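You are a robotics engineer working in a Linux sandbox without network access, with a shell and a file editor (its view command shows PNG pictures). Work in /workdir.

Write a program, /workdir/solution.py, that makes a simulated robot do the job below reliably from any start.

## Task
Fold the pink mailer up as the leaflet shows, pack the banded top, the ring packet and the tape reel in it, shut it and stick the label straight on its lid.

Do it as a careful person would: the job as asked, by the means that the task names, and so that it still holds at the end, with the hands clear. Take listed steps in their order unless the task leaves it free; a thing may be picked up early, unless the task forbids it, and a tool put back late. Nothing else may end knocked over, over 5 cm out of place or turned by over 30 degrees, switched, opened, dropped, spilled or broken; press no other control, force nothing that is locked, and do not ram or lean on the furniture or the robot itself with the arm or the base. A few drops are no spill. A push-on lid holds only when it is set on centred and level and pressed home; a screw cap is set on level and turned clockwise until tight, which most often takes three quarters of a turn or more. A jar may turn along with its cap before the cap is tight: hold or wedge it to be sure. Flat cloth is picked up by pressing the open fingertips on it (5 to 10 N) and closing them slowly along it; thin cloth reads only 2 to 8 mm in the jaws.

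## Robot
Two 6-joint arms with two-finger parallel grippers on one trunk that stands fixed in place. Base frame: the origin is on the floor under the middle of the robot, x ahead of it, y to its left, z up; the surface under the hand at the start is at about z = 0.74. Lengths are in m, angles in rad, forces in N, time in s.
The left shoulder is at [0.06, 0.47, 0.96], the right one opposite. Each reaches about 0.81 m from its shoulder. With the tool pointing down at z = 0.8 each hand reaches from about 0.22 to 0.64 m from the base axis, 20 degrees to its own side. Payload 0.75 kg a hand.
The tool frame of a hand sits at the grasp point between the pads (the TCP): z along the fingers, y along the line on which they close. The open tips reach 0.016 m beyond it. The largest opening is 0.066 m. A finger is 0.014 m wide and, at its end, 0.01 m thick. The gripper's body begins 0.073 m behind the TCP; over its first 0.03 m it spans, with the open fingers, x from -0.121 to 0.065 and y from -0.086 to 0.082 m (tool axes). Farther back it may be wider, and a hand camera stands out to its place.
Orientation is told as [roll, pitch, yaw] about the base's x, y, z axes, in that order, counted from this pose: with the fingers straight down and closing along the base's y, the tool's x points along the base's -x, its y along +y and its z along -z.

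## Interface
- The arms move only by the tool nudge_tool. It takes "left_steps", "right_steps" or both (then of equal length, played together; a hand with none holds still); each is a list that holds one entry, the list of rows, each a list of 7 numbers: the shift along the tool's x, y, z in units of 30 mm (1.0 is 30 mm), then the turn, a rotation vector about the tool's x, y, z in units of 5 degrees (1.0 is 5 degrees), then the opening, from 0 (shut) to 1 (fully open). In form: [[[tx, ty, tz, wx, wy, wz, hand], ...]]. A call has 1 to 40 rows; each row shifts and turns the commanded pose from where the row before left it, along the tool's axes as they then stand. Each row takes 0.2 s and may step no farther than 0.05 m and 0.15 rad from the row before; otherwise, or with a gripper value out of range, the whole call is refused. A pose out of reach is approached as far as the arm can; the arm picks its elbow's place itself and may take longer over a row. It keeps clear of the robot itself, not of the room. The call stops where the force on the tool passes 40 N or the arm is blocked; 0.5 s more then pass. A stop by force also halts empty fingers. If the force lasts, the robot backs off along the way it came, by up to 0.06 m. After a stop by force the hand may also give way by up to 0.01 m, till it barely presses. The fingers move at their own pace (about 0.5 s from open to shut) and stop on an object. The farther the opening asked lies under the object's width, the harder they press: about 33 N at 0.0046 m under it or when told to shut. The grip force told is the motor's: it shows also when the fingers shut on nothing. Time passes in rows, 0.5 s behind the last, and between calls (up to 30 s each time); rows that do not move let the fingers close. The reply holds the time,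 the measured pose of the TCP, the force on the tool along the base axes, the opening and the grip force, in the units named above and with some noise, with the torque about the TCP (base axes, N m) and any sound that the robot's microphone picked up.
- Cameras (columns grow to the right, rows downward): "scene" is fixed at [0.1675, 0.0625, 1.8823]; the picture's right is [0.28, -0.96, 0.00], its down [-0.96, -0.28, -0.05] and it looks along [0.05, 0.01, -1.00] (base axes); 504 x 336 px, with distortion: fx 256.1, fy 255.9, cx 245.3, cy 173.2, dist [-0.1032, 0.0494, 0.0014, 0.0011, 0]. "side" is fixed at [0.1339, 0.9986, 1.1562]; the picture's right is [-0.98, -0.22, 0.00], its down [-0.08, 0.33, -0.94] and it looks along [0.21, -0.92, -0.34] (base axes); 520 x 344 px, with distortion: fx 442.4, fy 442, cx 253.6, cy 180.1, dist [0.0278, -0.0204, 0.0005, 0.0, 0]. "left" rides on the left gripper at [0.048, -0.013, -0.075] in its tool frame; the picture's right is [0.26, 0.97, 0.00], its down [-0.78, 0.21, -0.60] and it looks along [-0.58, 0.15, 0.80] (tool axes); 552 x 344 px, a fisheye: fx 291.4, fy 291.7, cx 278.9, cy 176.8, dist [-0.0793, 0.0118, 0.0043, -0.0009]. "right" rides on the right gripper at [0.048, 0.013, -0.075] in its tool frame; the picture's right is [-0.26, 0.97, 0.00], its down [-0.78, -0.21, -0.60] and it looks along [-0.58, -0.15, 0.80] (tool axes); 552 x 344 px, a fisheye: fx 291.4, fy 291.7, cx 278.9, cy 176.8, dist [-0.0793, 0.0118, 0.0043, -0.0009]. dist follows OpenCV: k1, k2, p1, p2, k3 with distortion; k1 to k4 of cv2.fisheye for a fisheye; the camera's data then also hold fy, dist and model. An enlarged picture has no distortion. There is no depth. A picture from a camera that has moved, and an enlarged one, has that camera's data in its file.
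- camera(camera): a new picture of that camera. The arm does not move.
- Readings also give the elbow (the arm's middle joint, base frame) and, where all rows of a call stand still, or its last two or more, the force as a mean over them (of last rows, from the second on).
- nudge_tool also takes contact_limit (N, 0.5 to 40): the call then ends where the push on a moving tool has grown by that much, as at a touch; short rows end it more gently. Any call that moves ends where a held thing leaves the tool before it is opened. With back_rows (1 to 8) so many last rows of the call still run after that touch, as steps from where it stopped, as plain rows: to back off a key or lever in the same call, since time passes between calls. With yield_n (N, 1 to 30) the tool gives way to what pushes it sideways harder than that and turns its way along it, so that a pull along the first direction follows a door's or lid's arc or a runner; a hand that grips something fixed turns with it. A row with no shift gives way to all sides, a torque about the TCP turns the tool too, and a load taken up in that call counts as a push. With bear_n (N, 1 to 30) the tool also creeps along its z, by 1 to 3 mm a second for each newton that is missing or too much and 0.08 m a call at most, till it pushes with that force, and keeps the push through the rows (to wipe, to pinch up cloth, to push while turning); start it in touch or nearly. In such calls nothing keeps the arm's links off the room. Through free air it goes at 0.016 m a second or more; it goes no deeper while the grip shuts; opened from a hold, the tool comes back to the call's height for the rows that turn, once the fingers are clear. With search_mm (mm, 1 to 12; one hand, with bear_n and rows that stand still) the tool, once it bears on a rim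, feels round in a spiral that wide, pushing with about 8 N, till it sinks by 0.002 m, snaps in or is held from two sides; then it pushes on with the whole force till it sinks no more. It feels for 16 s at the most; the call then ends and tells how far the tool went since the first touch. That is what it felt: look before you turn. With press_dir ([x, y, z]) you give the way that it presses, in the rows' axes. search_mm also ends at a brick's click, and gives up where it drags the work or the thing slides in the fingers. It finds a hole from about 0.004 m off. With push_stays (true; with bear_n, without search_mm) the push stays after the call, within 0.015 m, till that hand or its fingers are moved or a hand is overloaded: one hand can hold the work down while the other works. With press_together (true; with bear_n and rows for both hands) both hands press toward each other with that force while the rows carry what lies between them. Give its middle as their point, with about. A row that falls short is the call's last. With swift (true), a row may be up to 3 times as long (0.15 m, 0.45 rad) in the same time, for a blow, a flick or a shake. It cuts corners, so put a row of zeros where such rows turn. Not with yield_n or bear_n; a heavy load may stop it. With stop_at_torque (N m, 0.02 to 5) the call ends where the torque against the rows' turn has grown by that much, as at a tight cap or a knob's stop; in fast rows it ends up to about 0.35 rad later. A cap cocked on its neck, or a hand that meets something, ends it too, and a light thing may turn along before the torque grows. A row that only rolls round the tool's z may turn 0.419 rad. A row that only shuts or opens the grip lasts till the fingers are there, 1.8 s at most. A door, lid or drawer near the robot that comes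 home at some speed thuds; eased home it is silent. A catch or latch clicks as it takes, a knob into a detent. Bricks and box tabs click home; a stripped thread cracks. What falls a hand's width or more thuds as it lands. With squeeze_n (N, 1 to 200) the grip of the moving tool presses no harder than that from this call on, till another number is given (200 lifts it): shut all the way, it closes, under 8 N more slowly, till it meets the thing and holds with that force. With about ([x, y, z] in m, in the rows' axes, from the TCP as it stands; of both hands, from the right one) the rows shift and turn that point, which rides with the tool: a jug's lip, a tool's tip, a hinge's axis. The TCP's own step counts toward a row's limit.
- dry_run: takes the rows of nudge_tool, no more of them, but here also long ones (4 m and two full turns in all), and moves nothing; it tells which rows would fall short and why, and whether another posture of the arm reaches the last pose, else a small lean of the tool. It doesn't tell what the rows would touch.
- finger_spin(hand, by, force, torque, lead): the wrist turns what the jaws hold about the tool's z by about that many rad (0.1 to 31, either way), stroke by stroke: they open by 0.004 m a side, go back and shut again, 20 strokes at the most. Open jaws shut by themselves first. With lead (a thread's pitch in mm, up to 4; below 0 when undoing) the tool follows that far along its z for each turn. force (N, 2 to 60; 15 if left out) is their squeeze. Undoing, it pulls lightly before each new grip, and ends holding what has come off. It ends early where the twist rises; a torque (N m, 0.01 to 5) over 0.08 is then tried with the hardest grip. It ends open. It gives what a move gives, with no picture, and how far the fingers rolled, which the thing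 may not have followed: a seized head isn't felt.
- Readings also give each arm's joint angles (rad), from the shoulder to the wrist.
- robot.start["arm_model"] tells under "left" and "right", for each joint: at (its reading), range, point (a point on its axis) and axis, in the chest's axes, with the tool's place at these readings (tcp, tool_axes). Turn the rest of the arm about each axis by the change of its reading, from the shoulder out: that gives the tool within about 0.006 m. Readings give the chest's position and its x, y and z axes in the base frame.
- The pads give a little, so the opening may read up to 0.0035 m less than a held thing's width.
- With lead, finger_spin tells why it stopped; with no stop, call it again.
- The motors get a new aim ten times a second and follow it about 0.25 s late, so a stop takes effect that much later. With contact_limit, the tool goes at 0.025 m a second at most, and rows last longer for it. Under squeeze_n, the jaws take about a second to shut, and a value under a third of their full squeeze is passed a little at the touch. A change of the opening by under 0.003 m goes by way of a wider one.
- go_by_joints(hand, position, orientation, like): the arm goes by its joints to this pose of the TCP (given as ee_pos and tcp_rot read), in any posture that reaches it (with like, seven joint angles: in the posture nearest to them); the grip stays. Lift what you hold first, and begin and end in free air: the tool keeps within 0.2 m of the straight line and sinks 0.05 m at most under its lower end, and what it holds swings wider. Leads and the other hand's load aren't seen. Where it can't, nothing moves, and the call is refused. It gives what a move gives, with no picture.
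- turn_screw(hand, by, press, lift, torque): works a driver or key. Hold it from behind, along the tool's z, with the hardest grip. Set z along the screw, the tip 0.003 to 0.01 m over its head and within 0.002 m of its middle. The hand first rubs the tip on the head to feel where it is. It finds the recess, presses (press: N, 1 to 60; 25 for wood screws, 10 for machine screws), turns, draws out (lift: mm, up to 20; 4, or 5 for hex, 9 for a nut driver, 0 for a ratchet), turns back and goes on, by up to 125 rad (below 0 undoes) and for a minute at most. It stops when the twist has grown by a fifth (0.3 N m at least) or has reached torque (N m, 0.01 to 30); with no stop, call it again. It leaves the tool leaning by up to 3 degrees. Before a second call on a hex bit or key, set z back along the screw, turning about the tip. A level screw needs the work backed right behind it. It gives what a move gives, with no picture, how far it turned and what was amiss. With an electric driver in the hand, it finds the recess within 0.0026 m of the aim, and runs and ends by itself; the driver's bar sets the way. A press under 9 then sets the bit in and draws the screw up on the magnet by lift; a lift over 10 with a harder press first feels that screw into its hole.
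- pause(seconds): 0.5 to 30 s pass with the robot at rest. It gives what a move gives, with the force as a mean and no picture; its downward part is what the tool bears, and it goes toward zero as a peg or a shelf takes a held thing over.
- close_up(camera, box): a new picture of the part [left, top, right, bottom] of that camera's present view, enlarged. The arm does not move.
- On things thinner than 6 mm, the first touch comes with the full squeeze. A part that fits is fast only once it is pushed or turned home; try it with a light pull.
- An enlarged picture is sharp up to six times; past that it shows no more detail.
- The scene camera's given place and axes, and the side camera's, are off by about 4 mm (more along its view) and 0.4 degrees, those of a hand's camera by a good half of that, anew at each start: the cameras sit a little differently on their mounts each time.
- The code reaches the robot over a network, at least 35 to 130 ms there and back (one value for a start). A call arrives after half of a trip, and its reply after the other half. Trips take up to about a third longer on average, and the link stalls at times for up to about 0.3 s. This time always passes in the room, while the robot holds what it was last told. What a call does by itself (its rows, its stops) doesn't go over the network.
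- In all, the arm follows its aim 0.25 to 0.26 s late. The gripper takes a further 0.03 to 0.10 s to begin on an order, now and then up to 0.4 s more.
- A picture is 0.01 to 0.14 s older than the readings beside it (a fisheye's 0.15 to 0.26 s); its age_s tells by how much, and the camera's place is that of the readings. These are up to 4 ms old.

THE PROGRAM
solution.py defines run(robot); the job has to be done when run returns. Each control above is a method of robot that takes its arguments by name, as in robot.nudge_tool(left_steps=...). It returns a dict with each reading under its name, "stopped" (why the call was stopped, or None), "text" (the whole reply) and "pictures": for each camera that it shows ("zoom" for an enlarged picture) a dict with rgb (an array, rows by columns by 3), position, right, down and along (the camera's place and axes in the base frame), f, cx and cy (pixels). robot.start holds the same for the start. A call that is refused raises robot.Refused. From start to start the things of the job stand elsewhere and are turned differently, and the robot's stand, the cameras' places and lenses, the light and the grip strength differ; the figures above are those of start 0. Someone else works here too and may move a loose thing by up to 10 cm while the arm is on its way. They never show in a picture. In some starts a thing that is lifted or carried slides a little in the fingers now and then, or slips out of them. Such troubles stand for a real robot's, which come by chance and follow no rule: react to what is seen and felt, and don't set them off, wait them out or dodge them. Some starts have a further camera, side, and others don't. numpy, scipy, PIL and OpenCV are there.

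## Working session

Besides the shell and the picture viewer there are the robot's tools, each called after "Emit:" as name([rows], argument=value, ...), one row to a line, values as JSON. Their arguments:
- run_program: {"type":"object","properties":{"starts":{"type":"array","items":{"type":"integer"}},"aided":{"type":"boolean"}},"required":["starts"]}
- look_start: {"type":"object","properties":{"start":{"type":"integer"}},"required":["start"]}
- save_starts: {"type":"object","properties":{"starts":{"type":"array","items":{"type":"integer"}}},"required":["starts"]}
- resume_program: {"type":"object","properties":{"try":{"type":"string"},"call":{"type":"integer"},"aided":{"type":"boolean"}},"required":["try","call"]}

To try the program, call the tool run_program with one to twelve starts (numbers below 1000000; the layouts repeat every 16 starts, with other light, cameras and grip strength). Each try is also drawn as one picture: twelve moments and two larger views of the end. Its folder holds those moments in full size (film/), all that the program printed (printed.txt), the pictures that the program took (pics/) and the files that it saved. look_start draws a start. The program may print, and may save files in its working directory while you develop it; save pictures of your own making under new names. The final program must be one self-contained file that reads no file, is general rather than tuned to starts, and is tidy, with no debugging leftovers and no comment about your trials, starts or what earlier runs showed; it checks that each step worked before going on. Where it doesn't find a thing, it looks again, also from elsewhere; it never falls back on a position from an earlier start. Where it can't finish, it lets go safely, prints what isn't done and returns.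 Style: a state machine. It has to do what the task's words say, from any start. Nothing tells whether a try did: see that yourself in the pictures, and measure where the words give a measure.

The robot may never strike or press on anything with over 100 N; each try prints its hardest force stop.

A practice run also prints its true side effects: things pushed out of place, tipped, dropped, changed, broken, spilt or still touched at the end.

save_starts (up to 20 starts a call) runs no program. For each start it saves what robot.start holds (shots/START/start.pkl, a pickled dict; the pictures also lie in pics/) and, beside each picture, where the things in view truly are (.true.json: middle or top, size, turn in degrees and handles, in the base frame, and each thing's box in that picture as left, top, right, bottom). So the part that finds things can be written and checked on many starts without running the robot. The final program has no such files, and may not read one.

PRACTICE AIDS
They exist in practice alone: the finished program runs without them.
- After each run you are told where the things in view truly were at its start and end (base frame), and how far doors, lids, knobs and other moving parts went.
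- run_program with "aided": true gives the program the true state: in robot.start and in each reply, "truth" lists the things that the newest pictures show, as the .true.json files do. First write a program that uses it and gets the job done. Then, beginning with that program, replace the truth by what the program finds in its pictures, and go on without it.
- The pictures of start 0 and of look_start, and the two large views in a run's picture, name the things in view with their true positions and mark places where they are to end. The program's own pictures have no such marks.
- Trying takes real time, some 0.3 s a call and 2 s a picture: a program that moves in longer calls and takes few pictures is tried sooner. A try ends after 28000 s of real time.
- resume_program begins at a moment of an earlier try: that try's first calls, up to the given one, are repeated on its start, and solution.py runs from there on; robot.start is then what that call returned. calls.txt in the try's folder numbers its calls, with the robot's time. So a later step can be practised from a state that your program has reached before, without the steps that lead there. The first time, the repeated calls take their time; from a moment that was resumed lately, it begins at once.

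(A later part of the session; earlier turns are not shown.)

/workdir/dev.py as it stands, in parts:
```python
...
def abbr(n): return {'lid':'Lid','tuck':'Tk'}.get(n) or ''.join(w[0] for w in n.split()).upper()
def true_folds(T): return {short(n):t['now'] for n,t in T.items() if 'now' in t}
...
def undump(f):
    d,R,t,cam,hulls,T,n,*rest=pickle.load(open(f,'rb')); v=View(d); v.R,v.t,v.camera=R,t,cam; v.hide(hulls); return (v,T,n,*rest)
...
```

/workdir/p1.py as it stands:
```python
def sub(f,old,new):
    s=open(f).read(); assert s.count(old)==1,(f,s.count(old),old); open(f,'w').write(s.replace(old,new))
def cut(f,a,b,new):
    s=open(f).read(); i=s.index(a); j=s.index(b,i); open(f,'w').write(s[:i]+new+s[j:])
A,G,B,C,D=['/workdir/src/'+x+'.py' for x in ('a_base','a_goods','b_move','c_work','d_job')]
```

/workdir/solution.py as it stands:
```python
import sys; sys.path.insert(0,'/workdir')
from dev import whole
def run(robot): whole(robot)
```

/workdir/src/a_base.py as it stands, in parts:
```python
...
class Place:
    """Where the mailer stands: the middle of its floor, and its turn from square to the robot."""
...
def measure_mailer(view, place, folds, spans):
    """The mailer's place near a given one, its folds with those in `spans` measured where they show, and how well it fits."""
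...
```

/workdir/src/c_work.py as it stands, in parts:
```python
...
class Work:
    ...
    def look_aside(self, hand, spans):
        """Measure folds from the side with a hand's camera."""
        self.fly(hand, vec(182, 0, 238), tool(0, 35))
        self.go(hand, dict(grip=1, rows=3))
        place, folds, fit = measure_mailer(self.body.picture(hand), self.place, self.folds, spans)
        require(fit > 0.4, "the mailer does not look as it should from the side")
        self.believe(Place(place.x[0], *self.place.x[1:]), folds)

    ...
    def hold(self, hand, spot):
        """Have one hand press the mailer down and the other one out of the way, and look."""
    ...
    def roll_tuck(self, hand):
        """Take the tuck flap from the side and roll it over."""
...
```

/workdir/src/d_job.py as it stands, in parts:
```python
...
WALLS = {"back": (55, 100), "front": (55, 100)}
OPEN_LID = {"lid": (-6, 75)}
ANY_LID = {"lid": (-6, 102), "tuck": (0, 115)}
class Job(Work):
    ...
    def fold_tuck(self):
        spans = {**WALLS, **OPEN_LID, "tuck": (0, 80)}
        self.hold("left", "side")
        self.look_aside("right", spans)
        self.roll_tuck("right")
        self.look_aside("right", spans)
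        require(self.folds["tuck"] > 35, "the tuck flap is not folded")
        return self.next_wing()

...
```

```bash
cd /workdir && python - <<'EOF'
from p1 import *
sub(D,'OPEN_LID = {"lid": (-6, 75)}','OPEN_LID = {"lid": (-6, 75), "tuck": (0, 80)}')
sub(D,'''        spans = {**WALLS, **OPEN_LID, "tuck": (0, 80)}
        self.hold("left", "side")
        self.look_aside("right", spans)
        self.roll_tuck("right")
        self.look_aside("right", spans)
''','''        self.hold("left", "side")
        self.look_aside("right", {**WALLS, **OPEN_LID})
        self.roll_tuck("right")
        self.look_aside("right", {**WALLS, **OPEN_LID})
''')
EOF
cat > t39.py <<'EOF'
from dev import *
import glob
from multiprocessing import Pool
def one(f):
    v,T,n,x,folds,spans=undump(f); tf=true_folds(T)
    if 'tuck' not in spans or spans['lid'][1]>80 or tf.get('tuck',0)<30: return None
    spans={**spans,'tuck':(0,80)}
    p,fo,fit=measure_mailer(v,Place(*x),{**folds,'tuck':min(folds['tuck'],62)},spans)
    return '%s %s %.2f %s'%(f[9:-10],' '.join('%s%d/%d'%(abbr(k),round(fo[k]),round(tf.get(k,-99))) for k in spans),fit,'')
fs=[f for b in ('113',) for f in sorted(glob.glob('runs/%s_*/v[345]*_aside.pkl'%b))]
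with Pool(2) as P:
    for r in P.imap(one,fs):
        if r: print(r)
EOF
time python t39.py | paste - - | cut -c1-170
```

```text
start120/v359 B87/88 F91/91 Lid1/-1 Tk53/54 0.96 	start120/v364 B87/88 F91/91 Lid1/-1 Tk53/54 0.95 
start120/v376 RW89/162 B86/89 F91/91 Lid5/0 Tk54/54 0.85 	start120/v385 B86/89 F91/91 Lid5/0 Tk52/54 0.91 
start120/v398 LW90/92 B89/90 F91/91 Lid4/1 Tk53/53 0.97 	start121/v344 B87/88 F91/91 Lid1/-1 Tk57/54 0.96 
start121/v349 B87/88 F91/91 Lid1/-1 Tk55/54 0.97 	start121/v361 RW88/91 B88/89 F91/90 Lid3/0 Tk55/54 0.86 
start121/v370 B87/89 F90/90 Lid4/0 Tk50/54 0.84 	start121/v384 LW89/91 B88/90 F91/90 Lid3/1 Tk56/53 0.97 
start122/v393 B89/89 F89/90 Lid1/0 Tk62/56 0.93 	start122/v398 B89/89 F90/90 Lid1/0 Tk62/56 0.93 
start122/v410 RW87/160 B87/89 F90/90 Lid4/0 Tk59/55 0.83 	start122/v419 B86/89 F90/90 Lid6/1 Tk59/55 0.89 
start122/v431 LW91/91 B89/90 F90/90 Lid4/1 Tk56/55 0.97 	start122/v447 B86/90 F90/90 Lid8/1 Tk79/55 0.78 
start122/v460 LW90/91 B88/90 F90/90 Lid4/1 Tk56/54 0.97 	start122/v479 B86/90 F90/90 Lid8/1 Tk79/54 0.75 
start122/v491 LW87/91 B88/89 F90/90 Lid3/1 Tk62/54 0.83 	start122/v507 B96/89 F89/90 Lid0/1 Tk62/54 0.60 
start122/v522 LW88/92 B89/90 F90/90 Lid2/-1 Tk55/54 0.95 	start123/v371 B86/88 F91/91 Lid2/0 Tk53/54 0.94 
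start123/v376 B86/88 F91/91 Lid3/0 Tk53/54 0.95 	start123/v391 RW87/89 B86/89 F91/91 Lid5/1 Tk54/54 0.83 
start123/v400 B85/89 F91/91 Lid7/1 Tk52/54 0.89 	start123/v412 LW87/89 B88/89 F91/91 Lid4/1 Tk53/54 0.97 
start124/v359 B87/88 F91/91 Lid0/-1 Tk53/54 0.95 	start124/v364 B87/88 F91/91 Lid1/-1 Tk53/54 0.95 
start124/v377 RW87/158 B86/88 F91/91 Lid5/0 Tk53/54 0.84 	start124/v387 B86/88 F92/91 Lid3/0 Tk81/54 0.83 
start124/v399 LW89/90 B88/89 F91/91 Lid3/1 Tk54/54 0.96 	start124/v415 B86/89 F91/91 Lid6/1 Tk47/54 0.71 
start124/v429 LW89/90 B85/86 F91/91 Lid2/0 Tk53/53 0.97 	start125/v357 B87/89 F91/91 Lid2/0 Tk53/55 0.95 
start125/v362 B87/89 F91/91 Lid3/0 Tk53/55 0.96 	start125/v375 RW91/92 B86/90 F92/91 Lid6/0 Tk53/55 0.85 
start125/v386 B86/90 F92/91 Lid7/0 Tk52/55 0.89 	start125/v399 LW92/94 B89/91 F91/91 Lid5/1 Tk53/54 0.96 
start126/v404 B87/88 F91/90 Lid2/-1 Tk53/55 0.96 	start126/v409 B87/88 F91/90 Lid2/-1 Tk53/55 0.96 
start126/v424 RW91/160 B87/89 F91/90 Lid4/1 Tk54/54 0.81 	start126/v433 B86/89 F91/90 Lid6/1 Tk52/54 0.90 
start126/v446 LW92/94 B89/91 F91/90 Lid5/2 Tk53/54 0.97 	start127/v391 B86/87 F91/91 Lid2/-1 Tk55/55 0.97 
start127/v396 B86/87 F91/91 Lid2/-1 Tk57/55 0.95 	start127/v408 RW87/157 B87/89 F91/91 Lid2/0 Tk56/55 0.89 
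start127/v417 B86/89 F91/91 Lid3/0 Tk81/55 0.90 	start127/v431 LW88/91 B87/88 F91/91 Lid3/1 Tk54/54 0.97 
start127/v445 B86/88 F91/91 Lid4/1 Tk81/54 0.77 	start127/v457 LW88/91 B86/86 F91/91 Lid0/0 Tk54/54 0.98 
start127/v471 B86/86 F90/91 Lid0/0 Tk52/54 0.88 	start127/v484 LW88/91 B85/85 F91/91 Lid2/1 Tk54/54 0.97 
start128/v366 B87/87 F91/91 Lid-1/-1 Tk52/54 0.97 	start128/v371 B87/87 F91/91 Lid0/-1 Tk52/54 0.95 
start128/v384 RW90/159 B86/89 F91/91 Lid5/0 Tk52/53 0.86 	start128/v393 B86/89 F91/91 Lid6/0 Tk51/53 0.92 
start128/v406 LW88/90 B88/90 F91/91 Lid4/1 Tk52/53 0.97 	start129/v430 B87/88 F91/90 Lid2/-1 Tk53/55 0.96 
start129/v435 B87/88 F91/90 Lid2/-1 Tk53/55 0.96 	start129/v447 RW89/160 B86/89 F91/90 Lid5/0 Tk54/55 0.81 
start129/v456 B85/89 F91/90 Lid6/0 Tk53/55 0.87 	start129/v470 LW91/93 B90/91 F91/90 Lid4/1 Tk54/54 0.97 
start130/v369 B87/90 F90/90 Lid5/0 Tk53/55 0.88 	start130/v374 B86/90 F90/90 Lid6/0 Tk53/55 0.91 
start130/v386 RW91/93 B86/91 F91/90 Lid9/0 Tk53/55 0.82 	start130/v396 B85/91 F91/90 Lid10/0 Tk50/55 0.90 
start130/v409 LW92/94 B90/91 F90/90 Lid3/1 Tk53/54 0.96 	start131/v397 B87/89 F91/91 Lid3/-1 Tk53/55 0.73 
start131/v402 B87/89 F91/91 Lid3/-1 Tk53/55 0.86 	start131/v415 RW90/162 B87/90 F91/91 Lid5/0 Tk55/54 0.81 
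start131/v424 B87/90 F91/91 Lid6/0 Tk53/54 0.92 	start131/v436 LW94/95 B88/90 F91/91 Lid5/1 Tk53/54 0.92 
real	0m32.121s
user	1m1.146s
sys	0m0.953s
```

```bash
cd /workdir && for d in runs/113_start* runs/112_start*; do awk '/^== /{s=$4} /ASIDE/ && (s=="crease_lid"||s=="shut"||s=="press_home"){split($0,a,"\\|\\|"); n=split(a[1],b," "); printf "%s:%s %s %s %s %s; ", substr(s,1,2), b[4],b[5],b[6],b[7],b[8]}' $d/notes.txt | cut -c1-190; echo; done; sed -i "s/'tuck':min(folds\['tuck'\],62)/'tuck':80/; s/if 'tuck' not in spans or/if not any('wing' in k for k in spans) or/" t39.py; python t39.py | paste - - | cut -c1-150
```

```text
cr:0.87 B88 F91 Lid4 Tk54; sh:0.95 B91 F91 Lid34 Tk54; pr:0.90 B90 F86 Lid86 Tk90; pr:0.85 B90 F86 Lid85 Tk90; 

cr:0.92 B88 F91 Lid4 Tk54; sh:0.94 B91 F90 Lid34 Tk56; pr:0.98 B91 F85 Lid86 Tk90; pr:0.87 B90 F84 Lid87 Tk90; 


cr:0.86 B88 F91 Lid4 Tk54; sh:0.96 B91 F91 Lid34 Tk54; pr:0.94 B90 F87 Lid85 Tk80; pr:0.94 B90 F87 Lid86 Tk79; 

cr:0.85 B85 F91 Lid3 Tk53; sh:0.96 B91 F91 Lid34 Tk54; pr:0.98 B90 F89 Lid86 Tk85; pr:0.96 B90 F89 Lid85 Tk86; 

cr:0.90 B89 F91 Lid5 Tk53; sh:0.96 B91 F91 Lid30 Tk56; pr:0.97 B91 F85 Lid86 Tk90; pr:0.92 B91 F86 Lid86 Tk90; 

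cr:0.88 B89 F91 Lid4 Tk54; sh:0.96 B91 F91 Lid34 Tk55; pr:0.97 B91 F84 Lid86 Tk78; pr:0.93 B91 F84 Lid85 Tk78; 

cr:0.89 B84 F91 Lid2 Tk55; cr:0.86 B84 F91 Lid2 Tk61; cr:0.88 B85 F91 Lid1 Tk55; cr:0.88 B84 F91 Lid2 Tk56; 

cr:0.85 B88 F91 Lid5 Tk52; sh:0.94 B91 F91 Lid35 Tk54; pr:0.98 B91 F90 Lid84 Tk90; pr:0.91 B90 F89 Lid84 Tk90; 

cr:0.81 B89 F91 Lid4 Tk54; sh:0.93 B91 F90 Lid33 Tk56; pr:0.97 B90 F83 Lid86 Tk90; pr:0.95 B90 F83 Lid85 Tk90; 

cr:0.87 B89 F91 Lid4 Tk53; sh:0.95 B91 F90 Lid31 Tk58; pr:0.96 B91 F86 Lid86 Tk90; pr:0.94 B89 F88 Lid86 Tk90; 

cr:0.85 B88 F90 Lid5 Tk55; sh:0.91 B88 F93 Lid36 Tk52; pr:0.86 B91 F86 Lid88 Tk90; pr:0.79 B90 F87 Lid85 Tk82; 

cr:0.84 B89 F91 Lid6 Tk54; sh:0.90 B91 F91 Lid34 Tk58; pr:0.93 B91 F90 Lid35 Tk71; sh:0.93 B91 F90 Lid35 Tk71; 

cr:0.88 B89 F91 Lid5 Tk53; sh:0.92 B92 F91 Lid33 Tk58; 

cr:0.82 B89 F90 Lid4 Tk53; sh:0.95 B91 F90 Lid36 Tk54; pr:0.92 B90 F87 Lid86 Tk99; pr:0.97 B82 F84 Lid90 Tk88; pr:0.86 B83 F84 Lid92 Tk88; pr:0.85 B82 F84 Lid90 Tk88; 

cr:0.91 B88 F91 Lid4 Tk53; sh:0.92 B91 F91 Lid34 Tk56; pr:0.97 B91 F84 Lid85 Tk90; pr:0.98 B83 F84 Lid90 Tk88; pr:0.88 B83 F84 Lid91 Tk88; pr:0.86 B83 F84 Lid90 Tk88; 

cr:0.87 B88 F90 Lid5 Tk55; sh:0.96 B91 F90 Lid35 Tk54; pr:0.97 B91 F84 Lid86 Tk81; pr:0.97 B82 F83 Lid90 Tk88; sh:0.97 B81 F84 Lid93 Tk88; pr:0.97 B81 F84 Lid93 Tk88; pr:0.97 B81 F84 Lid90 T

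cr:0.85 B88 F90 Lid4 Tk54; sh:0.94 B91 F90 Lid32 Tk54; pr:0.97 B90 F85 Lid87 Tk90; pr:0.97 B82 F84 Lid90 Tk88; sh:0.87 B73 F93 Lid99 Tk88; pr:0.96 B82 F84 Lid93 Tk76; pr:0.96 B81 F84 Lid90 T

cr:0.88 B89 F92 Lid5 Tk52; sh:0.97 B91 F91 Lid30 Tk58; pr:0.98 B90 F86 Lid88 Tk90; pr:0.97 B84 F84 Lid90 Tk88; pr:0.73 B74 F96 Lid100 Tk88; pr:0.85 B83 F96 Lid93 Tk67; 

cr:0.85 B89 F90 Lid4 Tk54; sh:0.95 B91 F89 Lid37 Tk51; pr:0.96 B90 F82 Lid86 Tk90; pr:0.95 B82 F82 Lid90 Tk88; sh:0.95 B82 F82 Lid93 Tk68; pr:0.94 B82 F82 Lid93 Tk68; pr:0.94 B82 F82 Lid90 T

cr:0.89 B89 F92 Lid4 Tk56; sh:0.90 B91 F91 Lid33 Tk60; pr:0.92 B89 F86 Lid87 Tk79; pr:0.96 B81 F85 Lid90 Tk88; sh:0.95 B81 F86 Lid95 Tk88; pr:0.96 B81 F85 Lid95 Tk88; pr:0.97 B81 F85 Lid90 T

cr:0.85 B88 F90 Lid4 Tk53; sh:0.96 B91 F90 Lid35 Tk56; 

cr:0.88 B88 F91 Lid4 Tk54; sh:0.92 B91 F91 Lid34 Tk54; pr:0.87 B90 F87 Lid88 Tk90; pr:0.97 B83 F84 Lid90 Tk88; pr:0.89 B84 F83 Lid91 Tk88; pr:0.88 B82 F83 Lid90 Tk88; sh:0.88 B82 F83 Lid93 T

cr:0.87 B90 F91 Lid3 Tk54; sh:0.92 B88 F93 Lid35 Tk53; pr:0.96 B91 F84 Lid85 Tk78; pr:0.97 B83 F83 Lid90 Tk88; pr:0.83 B83 F84 Lid93 Tk88; pr:0.82 B82 F83 Lid90 Tk88; sh:0.84 B82 F83 Lid93 T

start120/v376 RW89/162 B86/89 F91/91 Lid5/0 Tk54/54 0.85 	start120/v398 LW90/92 B89/90 F91/91 Lid4/1 Tk53/53 0.97 
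start121/v361 RW88/91 B88/89 F91/90 Lid3/0 Tk55/54 0.86 	start121/v384 LW89/91 B88/90 F91/90 Lid4/1 Tk56/53 0.97 
start122/v410 RW87/160 B87/89 F90/90 Lid4/0 Tk59/55 0.84 	start122/v431 LW91/91 B89/90 F90/90 Lid3/1 Tk57/55 0.97 
start122/v460 LW89/91 B88/90 F90/90 Lid4/1 Tk56/54 0.97 	start122/v491 LW87/91 B88/89 F90/90 Lid3/1 Tk80/54 0.83 
start122/v522 LW88/92 B89/90 F90/90 Lid2/-1 Tk55/54 0.95 	start123/v391 RW87/89 B86/89 F91/91 Lid5/1 Tk54/54 0.83 
start123/v412 LW87/89 B88/89 F91/91 Lid4/1 Tk53/54 0.97 	start124/v377 RW87/158 B86/88 F91/91 Lid5/0 Tk53/54 0.84 
start124/v399 LW88/90 B88/89 F91/91 Lid3/1 Tk54/54 0.96 	start124/v429 LW89/90 B85/86 F91/91 Lid2/0 Tk53/53 0.97 
start125/v375 RW91/92 B86/90 F92/91 Lid6/0 Tk53/55 0.85 	start125/v399 LW92/94 B89/91 F91/91 Lid5/1 Tk53/54 0.97 
start126/v424 RW91/160 B87/89 F91/90 Lid5/1 Tk54/54 0.81 	start126/v446 LW92/94 B89/91 F91/90 Lid5/2 Tk53/54 0.97 
start127/v408 RW87/157 B87/89 F91/91 Lid2/0 Tk56/55 0.89 	start127/v431 LW88/91 B87/88 F91/91 Lid3/1 Tk54/54 0.97 
start127/v457 LW88/91 B86/86 F91/91 Lid0/0 Tk54/54 0.98 	start127/v484 LW88/91 B85/85 F91/91 Lid2/1 Tk54/54 0.97 
start128/v384 RW90/159 B86/89 F91/91 Lid5/0 Tk52/53 0.86 	start128/v406 LW88/90 B88/90 F91/91 Lid4/1 Tk52/53 0.97 
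start129/v447 RW89/160 B86/89 F91/90 Lid5/0 Tk54/55 0.81 	start129/v470 LW91/93 B89/91 F91/90 Lid4/1 Tk54/54 0.96 
start130/v386 RW91/93 B86/91 F91/90 Lid8/0 Tk53/55 0.82 	start130/v409 LW92/94 B90/91 F90/90 Lid3/1 Tk53/54 0.96 
start131/v415 RW90/162 B87/90 F91/91 Lid5/0 Tk55/54 0.81 	start131/v436 LW93/95 B88/90 F91/91 Lid5/1 Tk53/54 0.92 
```

```bash
cd /workdir && python rehearse.py 2>&1 | tail -4 && cat src/*.py > solution.py && python -c "
import solution; print(solution.run)" && wc solution.py && grep -n "open(\|pickle\|truth\|import " solution.py; cp solution.py final_v1.py
```

```text
ok 0.25 0.07 -0.215
    roll_flap<roll_side left [ 0.48  0.26  2.26  1.18  0.55 -3.03] reach 0.312
ok 0.18 0.07 -0.215
ok 0.2 0.0 -0.378
<function run at 0x7fd6cbf587c0>
  2086  12968 103017 solution.py
2:import re
3:from collections import Counter
4:from contextlib import suppress
5:from copy import copy
7:import cv2
8:import numpy as np
9:from scipy.ndimage import map_coordinates
10:from scipy.optimize import least_squares
11:from scipy.spatial.transform import Rotation
```

Emit:
run_program(starts=[132,133,134,135,136,137,138,139,140,141,142,143])

```text
start 132: the program ran to its end; ended at 1051 s after 508 calls; force stops 0; side effects: none; picture: runs/114_start132/film.png
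truly, at the start (base frame, m): pink mailer middle [0.295, -0.067, 0.741], turned -112.0 degrees; banded top middle [0.434, 0.316, 0.757], turned -83.0 degrees; pink mailer inside top [0.298, -0.068, 0.743], turned -112.0 degrees; ring packet middle [0.358, 0.332, 0.757], turned -95.0 degrees; tape reel middle [0.291, 0.283, 0.757], turned -87.0 degrees; label middle [0.328, -0.437, 0.815], turned -89.0 degrees; pink mailer back wall middle [0.374, -0.099, 0.741], turned to -0.0 degrees (shut 90.0, open 0.0); pink mailer left back ear middle [0.411, -0.005, 0.741], turned to 0.0 degrees (shut 90.0, open 0.0); pink mailer right back ear middle [0.334, -0.193, 0.741], turned to 0.0 degrees (shut 90.0, open 0.0); pink mailer left outer wall middle [0.34, 0.044, 0.741], turned to -0.0 degrees (shut 90.0, open 0.0); pink mailer lid middle [0.451, -0.131, 0.741], turned to -0.0 degrees (shut 90.0, open 0.0); pink mailer front wall middle [0.216, -0.035, 0.741], turned to -0.0 degrees (shut 90.0, open 0.0); pink mailer right outer wall middle [0.249, -0.178, 0.741], turned to -0.0 degrees (shut 90.0, open 0.0); pink mailer left lid wing middle [0.488, -0.039, 0.741], turned to 0.0 degrees (shut 90.0, open 0.0); pink mailer left wall top middle [0.355, 0.081, 0.741], turned to 0.0 degrees (shut 90.0, open 0.0); pink mailer left front ear middle [0.255, 0.059, 0.741], turned to -0.0 degrees (shut 90.0, open 0.0)
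truly, at the end (base frame, m): pink mailer middle [0.347, 0.025, 0.741], turned -97.0 degrees; banded top middle [0.354, 0.027, 0.751], turned 84.0 degrees; pink mailer inside top [0.351, 0.025, 0.743], turned -97.0 degrees; ring packet middle [0.354, 0.024, 0.768], turned 173.0 degrees; tape reel middle [0.355, 0.025, 0.784], turned 116.0 degrees; label middle [0.345, 0.003, 0.814], turned -96.0 degrees; pink mailer left wall top middle [0.356, 0.105, 0.814], turned to 94.3 degrees (shut 90.0, open 0.0); pink mailer left lid wing middle [0.358, 0.095, 0.786], turned to 93.2 degrees (shut 90.0, open 0.0); pink mailer left outer wall middle [0.357, 0.108, 0.778], turned to 89.6 degrees (shut 90.0, open 0.0); pink mailer left inner wall middle [0.356, 0.101, 0.778], turned to 85.1 degrees (shut 90.0, open 0.0); pink mailer left front ear middle [0.329, 0.108, 0.777], turned to 89.4 degrees (shut 90.0, open 0.0); pink mailer left back ear middle [0.383, 0.101, 0.776], turned to 89.4 degrees (shut 90.0, open 0.0); pink mailer lid middle [0.347, 0.025, 0.812], turned to 91.7 degrees (shut 90.0, open 0.0); small green board middle [0.364, 0.312, 0.744], turned -87.0 degrees; label feeder middle [0.369, -0.436, 0.777], turned -89.0 degrees; pink mailer back wall middle [0.395, 0.019, 0.778], turned to 91.0 degrees (shut 90.0, open 0.0)
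truly, parts that move: pink mailer back wall turns from 90 (shut) to 0 (open) degrees: -0 at the start, -0.7 to 92.8 on the way, 91 at the end; pink mailer left back ear turns from 90 (shut) to 0 (open) degrees: 0 at the start, -14.3 to 147.3 on the way, 89.4 at the end; pink mailer right back ear turns from 90 (shut) to 0 (open) degrees: 0 at the start, -14.3 to 150.3 on the way, 89.4 at the end; pink mailer left outer wall turns from 90 (shut) to 0 (open) degrees: -0 at the start, -0.5 to 90.5 on the way, 89.6 at the end; pink mailer lid turns from 90 (shut) to 0 (open) degrees: -0 at the start, -0.8 to 91.8 on the way, 91.7 at the end; pink mailer front wall turns from 90 (shut) to 0 (open) degrees: -0 at the start, -0 to 139.8 on the way, 89.2 at the end; pink mailer right outer wall turns from 90 (shut) to 0 (open) degrees: -0 at the start, -0.4 to 90.3 on the way, 89.6 at the end; pink mailer left lid wing turns from 90 (shut) to 0 (open) degrees: 0 at the start, -16.1 to 164.2 on the way, 93.2 at the end
The mailer is packed, shut and labelled.

start 133: the program ran to its end; ended at 1068 s after 523 calls; force stops 0; side effects: none; picture: runs/114_start133/film.png
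truly, at the start (base frame, m): pink mailer middle [0.334, 0.048, 0.741], turned -101.0 degrees; banded top middle [0.447, 0.372, 0.757], turned -83.0 degrees; pink mailer inside top [0.338, 0.047, 0.743], turned -101.0 degrees; ring packet middle [0.372, 0.389, 0.757], turned -95.0 degrees; tape reel middle [0.304, 0.341, 0.757], turned -87.0 degrees; label middle [0.325, -0.325, 0.815], turned -90.0 degrees; pink mailer front wall middle [0.25, 0.065, 0.741], turned to -0.0 degrees (shut 90.0, open 0.0); pink mailer right front ear middle [0.232, -0.035, 0.741], turned to -0.0 degrees (shut 90.0, open 0.0); pink mailer right outer wall middle [0.31, -0.07, 0.741], turned to -0.0 degrees (shut 90.0, open 0.0); pink mailer right wall top middle [0.302, -0.109, 0.741], turned to 0.0 degrees (shut 90.0, open 0.0); small green board middle [0.378, 0.369, 0.744], turned -87.0 degrees; pink mailer back wall middle [0.418, 0.031, 0.741], turned to -0.0 degrees (shut 90.0, open 0.0); pink mailer right back ear middle [0.396, -0.068, 0.741], turned to 0.0 degrees (shut 90.0, open 0.0); pink mailer left front ear middle [0.271, 0.164, 0.741], turned to -0.0 degrees (shut 90.0, open 0.0); pink mailer right inner wall middle [0.295, -0.147, 0.741], turned to 0.0 degrees (shut 90.0, open 0.0); pink mailer left inner wall middle [0.373, 0.243, 0.741], turned to 0.0 degrees (shut 90.0, open 0.0)
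truly, at the end (base frame, m): pink mailer middle [0.351, 0.043, 0.741], turned -92.0 degrees; banded top middle [0.358, 0.048, 0.751], turned -92.0 degrees; pink mailer inside top [0.355, 0.043, 0.743], turned -92.0 degrees; ring packet middle [0.358, 0.042, 0.768], turned 178.0 degrees; tape reel middle [0.355, 0.042, 0.784], turned -150.0 degrees; label middle [0.351, 0.021, 0.814], turned -90.0 degrees; pink mailer left wall top middle [0.354, 0.123, 0.814], turned to 91.3 degrees (shut 90.0, open 0.0); pink mailer left lid wing middle [0.356, 0.114, 0.786], turned to 91.4 degrees (shut 90.0, open 0.0); pink mailer left outer wall middle [0.354, 0.127, 0.778], turned to 89.6 degrees (shut 90.0, open 0.0); pink mailer left front ear middle [0.323, 0.124, 0.778], turned to 89.6 degrees (shut 90.0, open 0.0); pink mailer left inner wall middle [0.354, 0.12, 0.779], turned to 88.1 degrees (shut 90.0, open 0.0); pink mailer left back ear middle [0.381, 0.122, 0.776], turned to 89.4 degrees (shut 90.0, open 0.0); pink mailer lid middle [0.351, 0.043, 0.812], turned to 91.7 degrees (shut 90.0, open 0.0); small green board middle [0.377, 0.369, 0.744], turned -87.0 degrees; label feeder middle [0.365, -0.325, 0.777], turned -90.0 degrees; pink mailer tuck flap middle [0.305, 0.045, 0.777], turned to 87.8 degrees (shut 90.0, open 0.0)
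truly, parts that move: pink mailer front wall turns from 90 (shut) to 0 (open) degrees: -0 at the start, -0 to 140.6 on the way, 84.4 at the end; pink mailer right front ear turns from 90 (shut) to 0 (open) degrees: -0 at the start, -8.2 to 158 on the way, 89.4 at the end; pink mailer right outer wall turns from 90 (shut) to 0 (open) degrees: -0 at the start, -1.6 to 90.4 on the way, 89.6 at the end; pink mailer right wall top turns from 90 (shut) to 0 (open) degrees: 0 at the start, -0.6 to 95 on the way, 94 at the end; pink mailer back wall turns from 90 (shut) to 0 (open) degrees: -0 at the start, -0.7 to 91.1 on the way, 91 at the end; pink mailer right back ear turns from 90 (shut) to 0 (open) degrees: 0 at the start, -12.6 to 149 on the way, 89.4 at the end; pink mailer left front ear turns from 90 (shut) to 0 (open) degrees: -0 at the start, -8.2 to 159.4 on the way, 89.6 at the end; pink mailer right inner wall turns from 90 (shut) to 0 (open) degrees: 0 at the start, -0.1 to 111.1 on the way, 85.5 at the end
The mailer is packed, shut and labelled.

start 134: the program ran to its end; ended at 1057 s after 506 calls; force stops 0; side effects: none; picture: runs/114_start134/film.png
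truly, at the start (base frame, m): pink mailer middle [0.382, -0.034, 0.741], turned -126.0 degrees; banded top middle [0.478, 0.328, 0.757], turned -102.0 degrees; pink mailer inside top [0.386, -0.036, 0.743], turned -126.0 degrees; ring packet middle [0.412, 0.368, 0.757], turned -114.0 degrees; tape reel middle [0.332, 0.345, 0.757], turned -106.0 degrees; label middle [0.324, -0.375, 0.815], turned -90.0 degrees; pink mailer front wall middle [0.313, 0.016, 0.741], turned to -0.0 degrees (shut 90.0, open 0.0); pink mailer right outer wall middle [0.312, -0.131, 0.741], turned to -0.0 degrees (shut 90.0, open 0.0); pink mailer right front ear middle [0.255, -0.066, 0.741], turned to -0.0 degrees (shut 90.0, open 0.0); pink mailer back wall middle [0.452, -0.084, 0.741], turned to -0.0 degrees (shut 90.0, open 0.0); pink mailer right back ear middle [0.39, -0.165, 0.741], turned to 0.0 degrees (shut 90.0, open 0.0); pink mailer right wall top middle [0.288, -0.163, 0.741], turned to 0.0 degrees (shut 90.0, open 0.0); pink mailer left front ear middle [0.374, 0.098, 0.741], turned to -0.0 degrees (shut 90.0, open 0.0); pink mailer left outer wall middle [0.453, 0.063, 0.741], turned to -0.0 degrees (shut 90.0, open 0.0); pink mailer right inner wall middle [0.265, -0.194, 0.741], turned to 0.0 degrees (shut 90.0, open 0.0); pink mailer left back ear middle [0.51, -0.001, 0.741], turned to 0.0 degrees (shut 90.0, open 0.0)
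truly, at the end (base frame, m): pink mailer middle [0.349, 0.02, 0.741], turned -98.0 degrees; banded top middle [0.357, 0.024, 0.751], turned -96.0 degrees; pink mailer inside top [0.353, 0.02, 0.743], turned -98.0 degrees; ring packet middle [0.363, 0.017, 0.768], turned 174.0 degrees; tape reel middle [0.36, 0.02, 0.784], turned -159.0 degrees; label middle [0.347, -0.001, 0.814], turned -98.0 degrees; pink mailer left wall top middle [0.359, 0.1, 0.814], turned to 92.4 degrees (shut 90.0, open 0.0); pink mailer left lid wing middle [0.361, 0.091, 0.786], turned to 91.6 degrees (shut 90.0, open 0.0); pink mailer left outer wall middle [0.36, 0.103, 0.778], turned to 89.6 degrees (shut 90.0, open 0.0); pink mailer left inner wall middle [0.359, 0.096, 0.779], turned to 87.0 degrees (shut 90.0, open 0.0); pink mailer left front ear middle [0.332, 0.104, 0.777], turned to 89.4 degrees (shut 90.0, open 0.0); pink mailer left back ear middle [0.386, 0.096, 0.776], turned to 89.4 degrees (shut 90.0, open 0.0); pink mailer lid middle [0.349, 0.02, 0.812], turned to 91.8 degrees (shut 90.0, open 0.0); label feeder middle [0.365, -0.375, 0.777], turned -90.0 degrees; small green board middle [0.411, 0.348, 0.744], turned -106.0 degrees; pink mailer tuck flap middle [0.303, 0.027, 0.777], turned to 87.8 degrees (shut 90.0, open 0.0)
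truly, parts that move: pink mailer front wall turns from 90 (shut) to 0 (open) degrees: -0 at the start, -0 to 140 on the way, 88.8 at the end; pink mailer right outer wall turns from 90 (shut) to 0 (open) degrees: -0 at the start, -0.9 to 90.2 on the way, 89.6 at the end; pink mailer right front ear turns from 90 (shut) to 0 (open) degrees: -0 at the start, -7 to 157 on the way, 89.4 at the end; pink mailer back wall turns from 90 (shut) to 0 (open) degrees: -0 at the start, -0.8 to 92.8 on the way, 91 at the end; pink mailer right back ear turns from 90 (shut) to 0 (open) degrees: 0 at the start, -14.3 to 146.8 on the way, 89.4 at the end; pink mailer right wall top turns from 90 (shut) to 0 (open) degrees: 0 at the start, -1.1 to 94.8 on the way, 93.7 at the end; pink mailer left front ear turns from 90 (shut) to 0 (open) degrees: -0 at the start, -7 to 158.9 on the way, 89.4 at the end; pink mailer left outer wall turns from 90 (shut) to 0 (open) degrees: -0 at the start, -0.3 to 90.5 on the way, 89.6 at the end
The mailer is packed, shut and labelled.

start 135: the program ran to its end; ended at 1047 s after 508 calls; force stops 0; side effects: none; picture: runs/114_start135/film.png
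truly, at the start (base frame, m): pink mailer middle [0.33, -0.059, 0.741], turned -112.0 degrees; banded top middle [0.418, 0.318, 0.757], turned -94.0 degrees; pink mailer inside top [0.333, -0.061, 0.743], turned -112.0 degrees; ring packet middle [0.347, 0.349, 0.757], turned -106.0 degrees; tape reel middle [0.271, 0.314, 0.757], turned -98.0 degrees; label middle [0.275, -0.375, 0.815], turned -90.0 degrees; pink mailer left inner wall middle [0.403, 0.126, 0.741], turned to 0.0 degrees (shut 90.0, open 0.0); pink mailer left wall top middle [0.388, 0.09, 0.741], turned to 0.0 degrees (shut 90.0, open 0.0); small green board middle [0.349, 0.328, 0.744], turned -98.0 degrees; pink mailer left outer wall middle [0.374, 0.052, 0.741], turned to -0.0 degrees (shut 90.0, open 0.0); pink mailer left front ear middle [0.289, 0.066, 0.741], turned to -0.0 degrees (shut 90.0, open 0.0); pink mailer left back ear middle [0.445, 0.004, 0.741], turned to 0.0 degrees (shut 90.0, open 0.0); pink mailer front wall middle [0.25, -0.028, 0.741], turned to -0.0 degrees (shut 90.0, open 0.0); pink mailer right front ear middle [0.214, -0.123, 0.741], turned to -0.0 degrees (shut 90.0, open 0.0); pink mailer right outer wall middle [0.285, -0.171, 0.741], turned to -0.0 degrees (shut 90.0, open 0.0); pink mailer back wall middle [0.409, -0.091, 0.741], turned to -0.0 degrees (shut 90.0, open 0.0)
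truly, at the end (base frame, m): pink mailer middle [0.357, 0.024, 0.741], turned -95.0 degrees; banded top middle [0.361, 0.024, 0.751], turned 86.0 degrees; pink mailer inside top [0.36, 0.024, 0.743], turned -95.0 degrees; ring packet middle [0.362, 0.022, 0.768], turned 175.0 degrees; tape reel middle [0.36, 0.023, 0.784], turned -120.0 degrees; label middle [0.358, 0.002, 0.814], turned -94.0 degrees; pink mailer left wall top middle [0.364, 0.104, 0.814], turned to 94.5 degrees (shut 90.0, open 0.0); pink mailer left lid wing middle [0.366, 0.094, 0.786], turned to 93.0 degrees (shut 90.0, open 0.0); pink mailer left outer wall middle [0.364, 0.107, 0.778], turned to 89.7 degrees (shut 90.0, open 0.0); pink mailer left front ear middle [0.333, 0.107, 0.778], turned to 89.4 degrees (shut 90.0, open 0.0); pink mailer left inner wall middle [0.364, 0.1, 0.778], turned to 84.9 degrees (shut 90.0, open 0.0); pink mailer left back ear middle [0.391, 0.101, 0.776], turned to 89.4 degrees (shut 90.0, open 0.0); pink mailer lid middle [0.357, 0.024, 0.812], turned to 91.7 degrees (shut 90.0, open 0.0); label feeder middle [0.315, -0.375, 0.777], turned -90.0 degrees; small green board middle [0.349, 0.328, 0.744], turned -98.0 degrees; pink mailer tuck flap middle [0.31, 0.028, 0.777], turned to 87.8 degrees (shut 90.0, open 0.0)
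truly, parts that move: pink mailer left inner wall turns from 90 (shut) to 0 (open) degrees: 0 at the start, 0 to 110.2 on the way, 84.9 at the end; pink mailer left wall top turns from 90 (shut) to 0 (open) degrees: 0 at the start, -1.3 to 94.8 on the way, 94.5 at the end; pink mailer left outer wall turns from 90 (shut) to 0 (open) degrees: -0 at the start, -0.5 to 90.5 on the way, 89.7 at the end; pink mailer left front ear turns from 90 (shut) to 0 (open) degrees: -0 at the start, -10.4 to 159.9 on the way, 89.4 at the end; pink mailer left back ear turns from 90 (shut) to 0 (open) degrees: 0 at the start, -13 to 148.5 on the way, 89.4 at the end; pink mailer front wall turns from 90 (shut) to 0 (open) degrees: -0 at the start, -0 to 141.6 on the way, 84.6 at the end; pink mailer right front ear turns from 90 (shut) to 0 (open) degrees: -0 at the start, -10.4 to 158.3 on the way, 89.8 at the end; pink mailer right outer wall turns from 90 (shut) to 0 (open) degrees: -0 at the start, -2.4 to 90 on the way, 89.6 at the end
The mailer is packed, shut and labelled.

start 136: the program ran to its end; ended at 1054 s after 504 calls; force stops 0; side effects: none; picture: runs/114_start136/film.png
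truly, at the start (base frame, m): pink mailer middle [0.299, 0.013, 0.741], turned -63.0 degrees; banded top middle [0.469, 0.356, 0.757], turned -84.0 degrees; pink mailer inside top [0.302, 0.015, 0.743], turned -63.0 degrees; ring packet middle [0.396, 0.529, 0.748], turned 124.0 degrees; tape reel middle [0.325, 0.325, 0.757], turned -88.0 degrees; label middle [0.326, -0.347, 0.815], turned -88.0 degrees; small green board middle [0.399, 0.354, 0.744], turned -88.0 degrees; pink mailer front wall middle [0.223, -0.026, 0.741], turned to -0.0 degrees (shut 90.0, open 0.0); pink mailer back wall middle [0.375, 0.052, 0.741], turned to -0.0 degrees (shut 90.0, open 0.0); pink mailer right outer wall middle [0.354, -0.094, 0.741], turned to -0.0 degrees (shut 90.0, open 0.0); pink mailer right front ear middle [0.27, -0.116, 0.741], turned to -0.0 degrees (shut 90.0, open 0.0); pink mailer left outer wall middle [0.244, 0.12, 0.741], turned to -0.0 degrees (shut 90.0, open 0.0); pink mailer left front ear middle [0.178, 0.065, 0.741], turned to -0.0 degrees (shut 90.0, open 0.0); pink mailer right back ear middle [0.42, -0.039, 0.741], turned to 0.0 degrees (shut 90.0, open 0.0); pink mailer left lid wing middle [0.403, 0.177, 0.741], turned to 0.0 degrees (shut 90.0, open 0.0); pink mailer left back ear middle [0.327, 0.142, 0.741], turned to 0.0 degrees (shut 90.0, open 0.0)
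truly, at the end (base frame, m): pink mailer middle [0.354, 0.028, 0.741], turned -98.0 degrees; banded top middle [0.359, 0.029, 0.751], turned -99.0 degrees; pink mailer inside top [0.358, 0.027, 0.743], turned -98.0 degrees; ring packet middle [0.358, 0.027, 0.768], turned -9.0 degrees; tape reel middle [0.359, 0.026, 0.784], turned -142.0 degrees; label middle [0.354, 0.005, 0.814], turned -98.0 degrees; pink mailer left wall top middle [0.366, 0.107, 0.814], turned to 94.3 degrees (shut 90.0, open 0.0); pink mailer left lid wing middle [0.367, 0.098, 0.786], turned to 92.1 degrees (shut 90.0, open 0.0); pink mailer left outer wall middle [0.366, 0.111, 0.778], turned to 89.6 degrees (shut 90.0, open 0.0); pink mailer left inner wall middle [0.365, 0.104, 0.778], turned to 85.1 degrees (shut 90.0, open 0.0); pink mailer left back ear middle [0.392, 0.103, 0.776], turned to 89.4 degrees (shut 90.0, open 0.0); pink mailer lid middle [0.355, 0.028, 0.812], turned to 91.9 degrees (shut 90.0, open 0.0); small green board middle [0.399, 0.354, 0.744], turned -88.0 degrees; label feeder middle [0.367, -0.346, 0.777], turned -88.0 degrees; pink mailer tuck flap middle [0.308, 0.035, 0.777], turned to 87.7 degrees (shut 90.0, open 0.0); pink mailer front wall middle [0.305, 0.035, 0.778], turned to 89.2 degrees (shut 90.0, open 0.0)
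truly, parts that move: pink mailer front wall turns from 90 (shut) to 0 (open) degrees: -0 at the start, -0 to 140 on the way, 89.2 at the end; pink mailer back wall turns from 90 (shut) to 0 (open) degrees: -0 at the start, -0.7 to 92.8 on the way, 90.8 at the end; pink mailer right outer wall turns from 90 (shut) to 0 (open) degrees: -0 at the start, -1.1 to 90.3 on the way, 89.6 at the end; pink mailer right front ear turns from 90 (shut) to 0 (open) degrees: -0 at the start, -6.9 to 157.4 on the way, 89.7 at the end; pink mailer left outer wall turns from 90 (shut) to 0 (open) degrees: -0 at the start, -1.4 to 90.4 on the way, 89.6 at the end; pink mailer left front ear turns from 90 (shut) to 0 (open) degrees: -0 at the start, -6.9 to 160.1 on the way, 89.5 at the end; pink mailer right back ear turns from 90 (shut) to 0 (open) degrees: 0 at the start, -16.4 to 154.9 on the way, 89.5 at the end; pink mailer left lid wing turns from 90 (shut) to 0 (open) degrees: 0 at the start, -20.3 to 163.8 on the way, 92.1 at the end
The mailer is packed, shut and labelled.

start 137: the program ran to its end; ended at 1082 s after 508 calls; force stops 0; side effects: none; picture: runs/114_start137/film.png
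truly, at the start (base frame, m): pink mailer middle [0.355, 0.087, 0.741], turned -82.0 degrees; banded top middle [0.426, 0.525, 0.754], turned 14.0 degrees; pink mailer inside top [0.359, 0.087, 0.743], turned -82.0 degrees; ring packet middle [0.505, 0.423, 0.757], turned -113.0 degrees; tape reel middle [0.426, 0.397, 0.757], turned -105.0 degrees; label middle [0.374, -0.325, 0.815], turned -90.0 degrees; pink mailer front wall middle [0.27, 0.075, 0.741], turned to -0.0 degrees (shut 90.0, open 0.0); pink mailer right front ear middle [0.285, -0.026, 0.741], turned to -0.0 degrees (shut 90.0, open 0.0); pink mailer right outer wall middle [0.371, -0.032, 0.741], turned to -0.0 degrees (shut 90.0, open 0.0); pink mailer right wall top middle [0.377, -0.072, 0.741], turned to 0.0 degrees (shut 90.0, open 0.0); pink mailer left front ear middle [0.258, 0.176, 0.741], turned to -0.0 degrees (shut 90.0, open 0.0); pink mailer back wall middle [0.439, 0.098, 0.741], turned to -0.0 degrees (shut 90.0, open 0.0); pink mailer right back ear middle [0.452, -0.003, 0.741], turned to 0.0 degrees (shut 90.0, open 0.0); pink mailer right inner wall middle [0.382, -0.11, 0.741], turned to 0.0 degrees (shut 90.0, open 0.0); pink mailer left outer wall middle [0.338, 0.205, 0.741], turned to -0.0 degrees (shut 90.0, open 0.0); pink mailer left wall top middle [0.333, 0.245, 0.741], turned to 0.0 degrees (shut 90.0, open 0.0)
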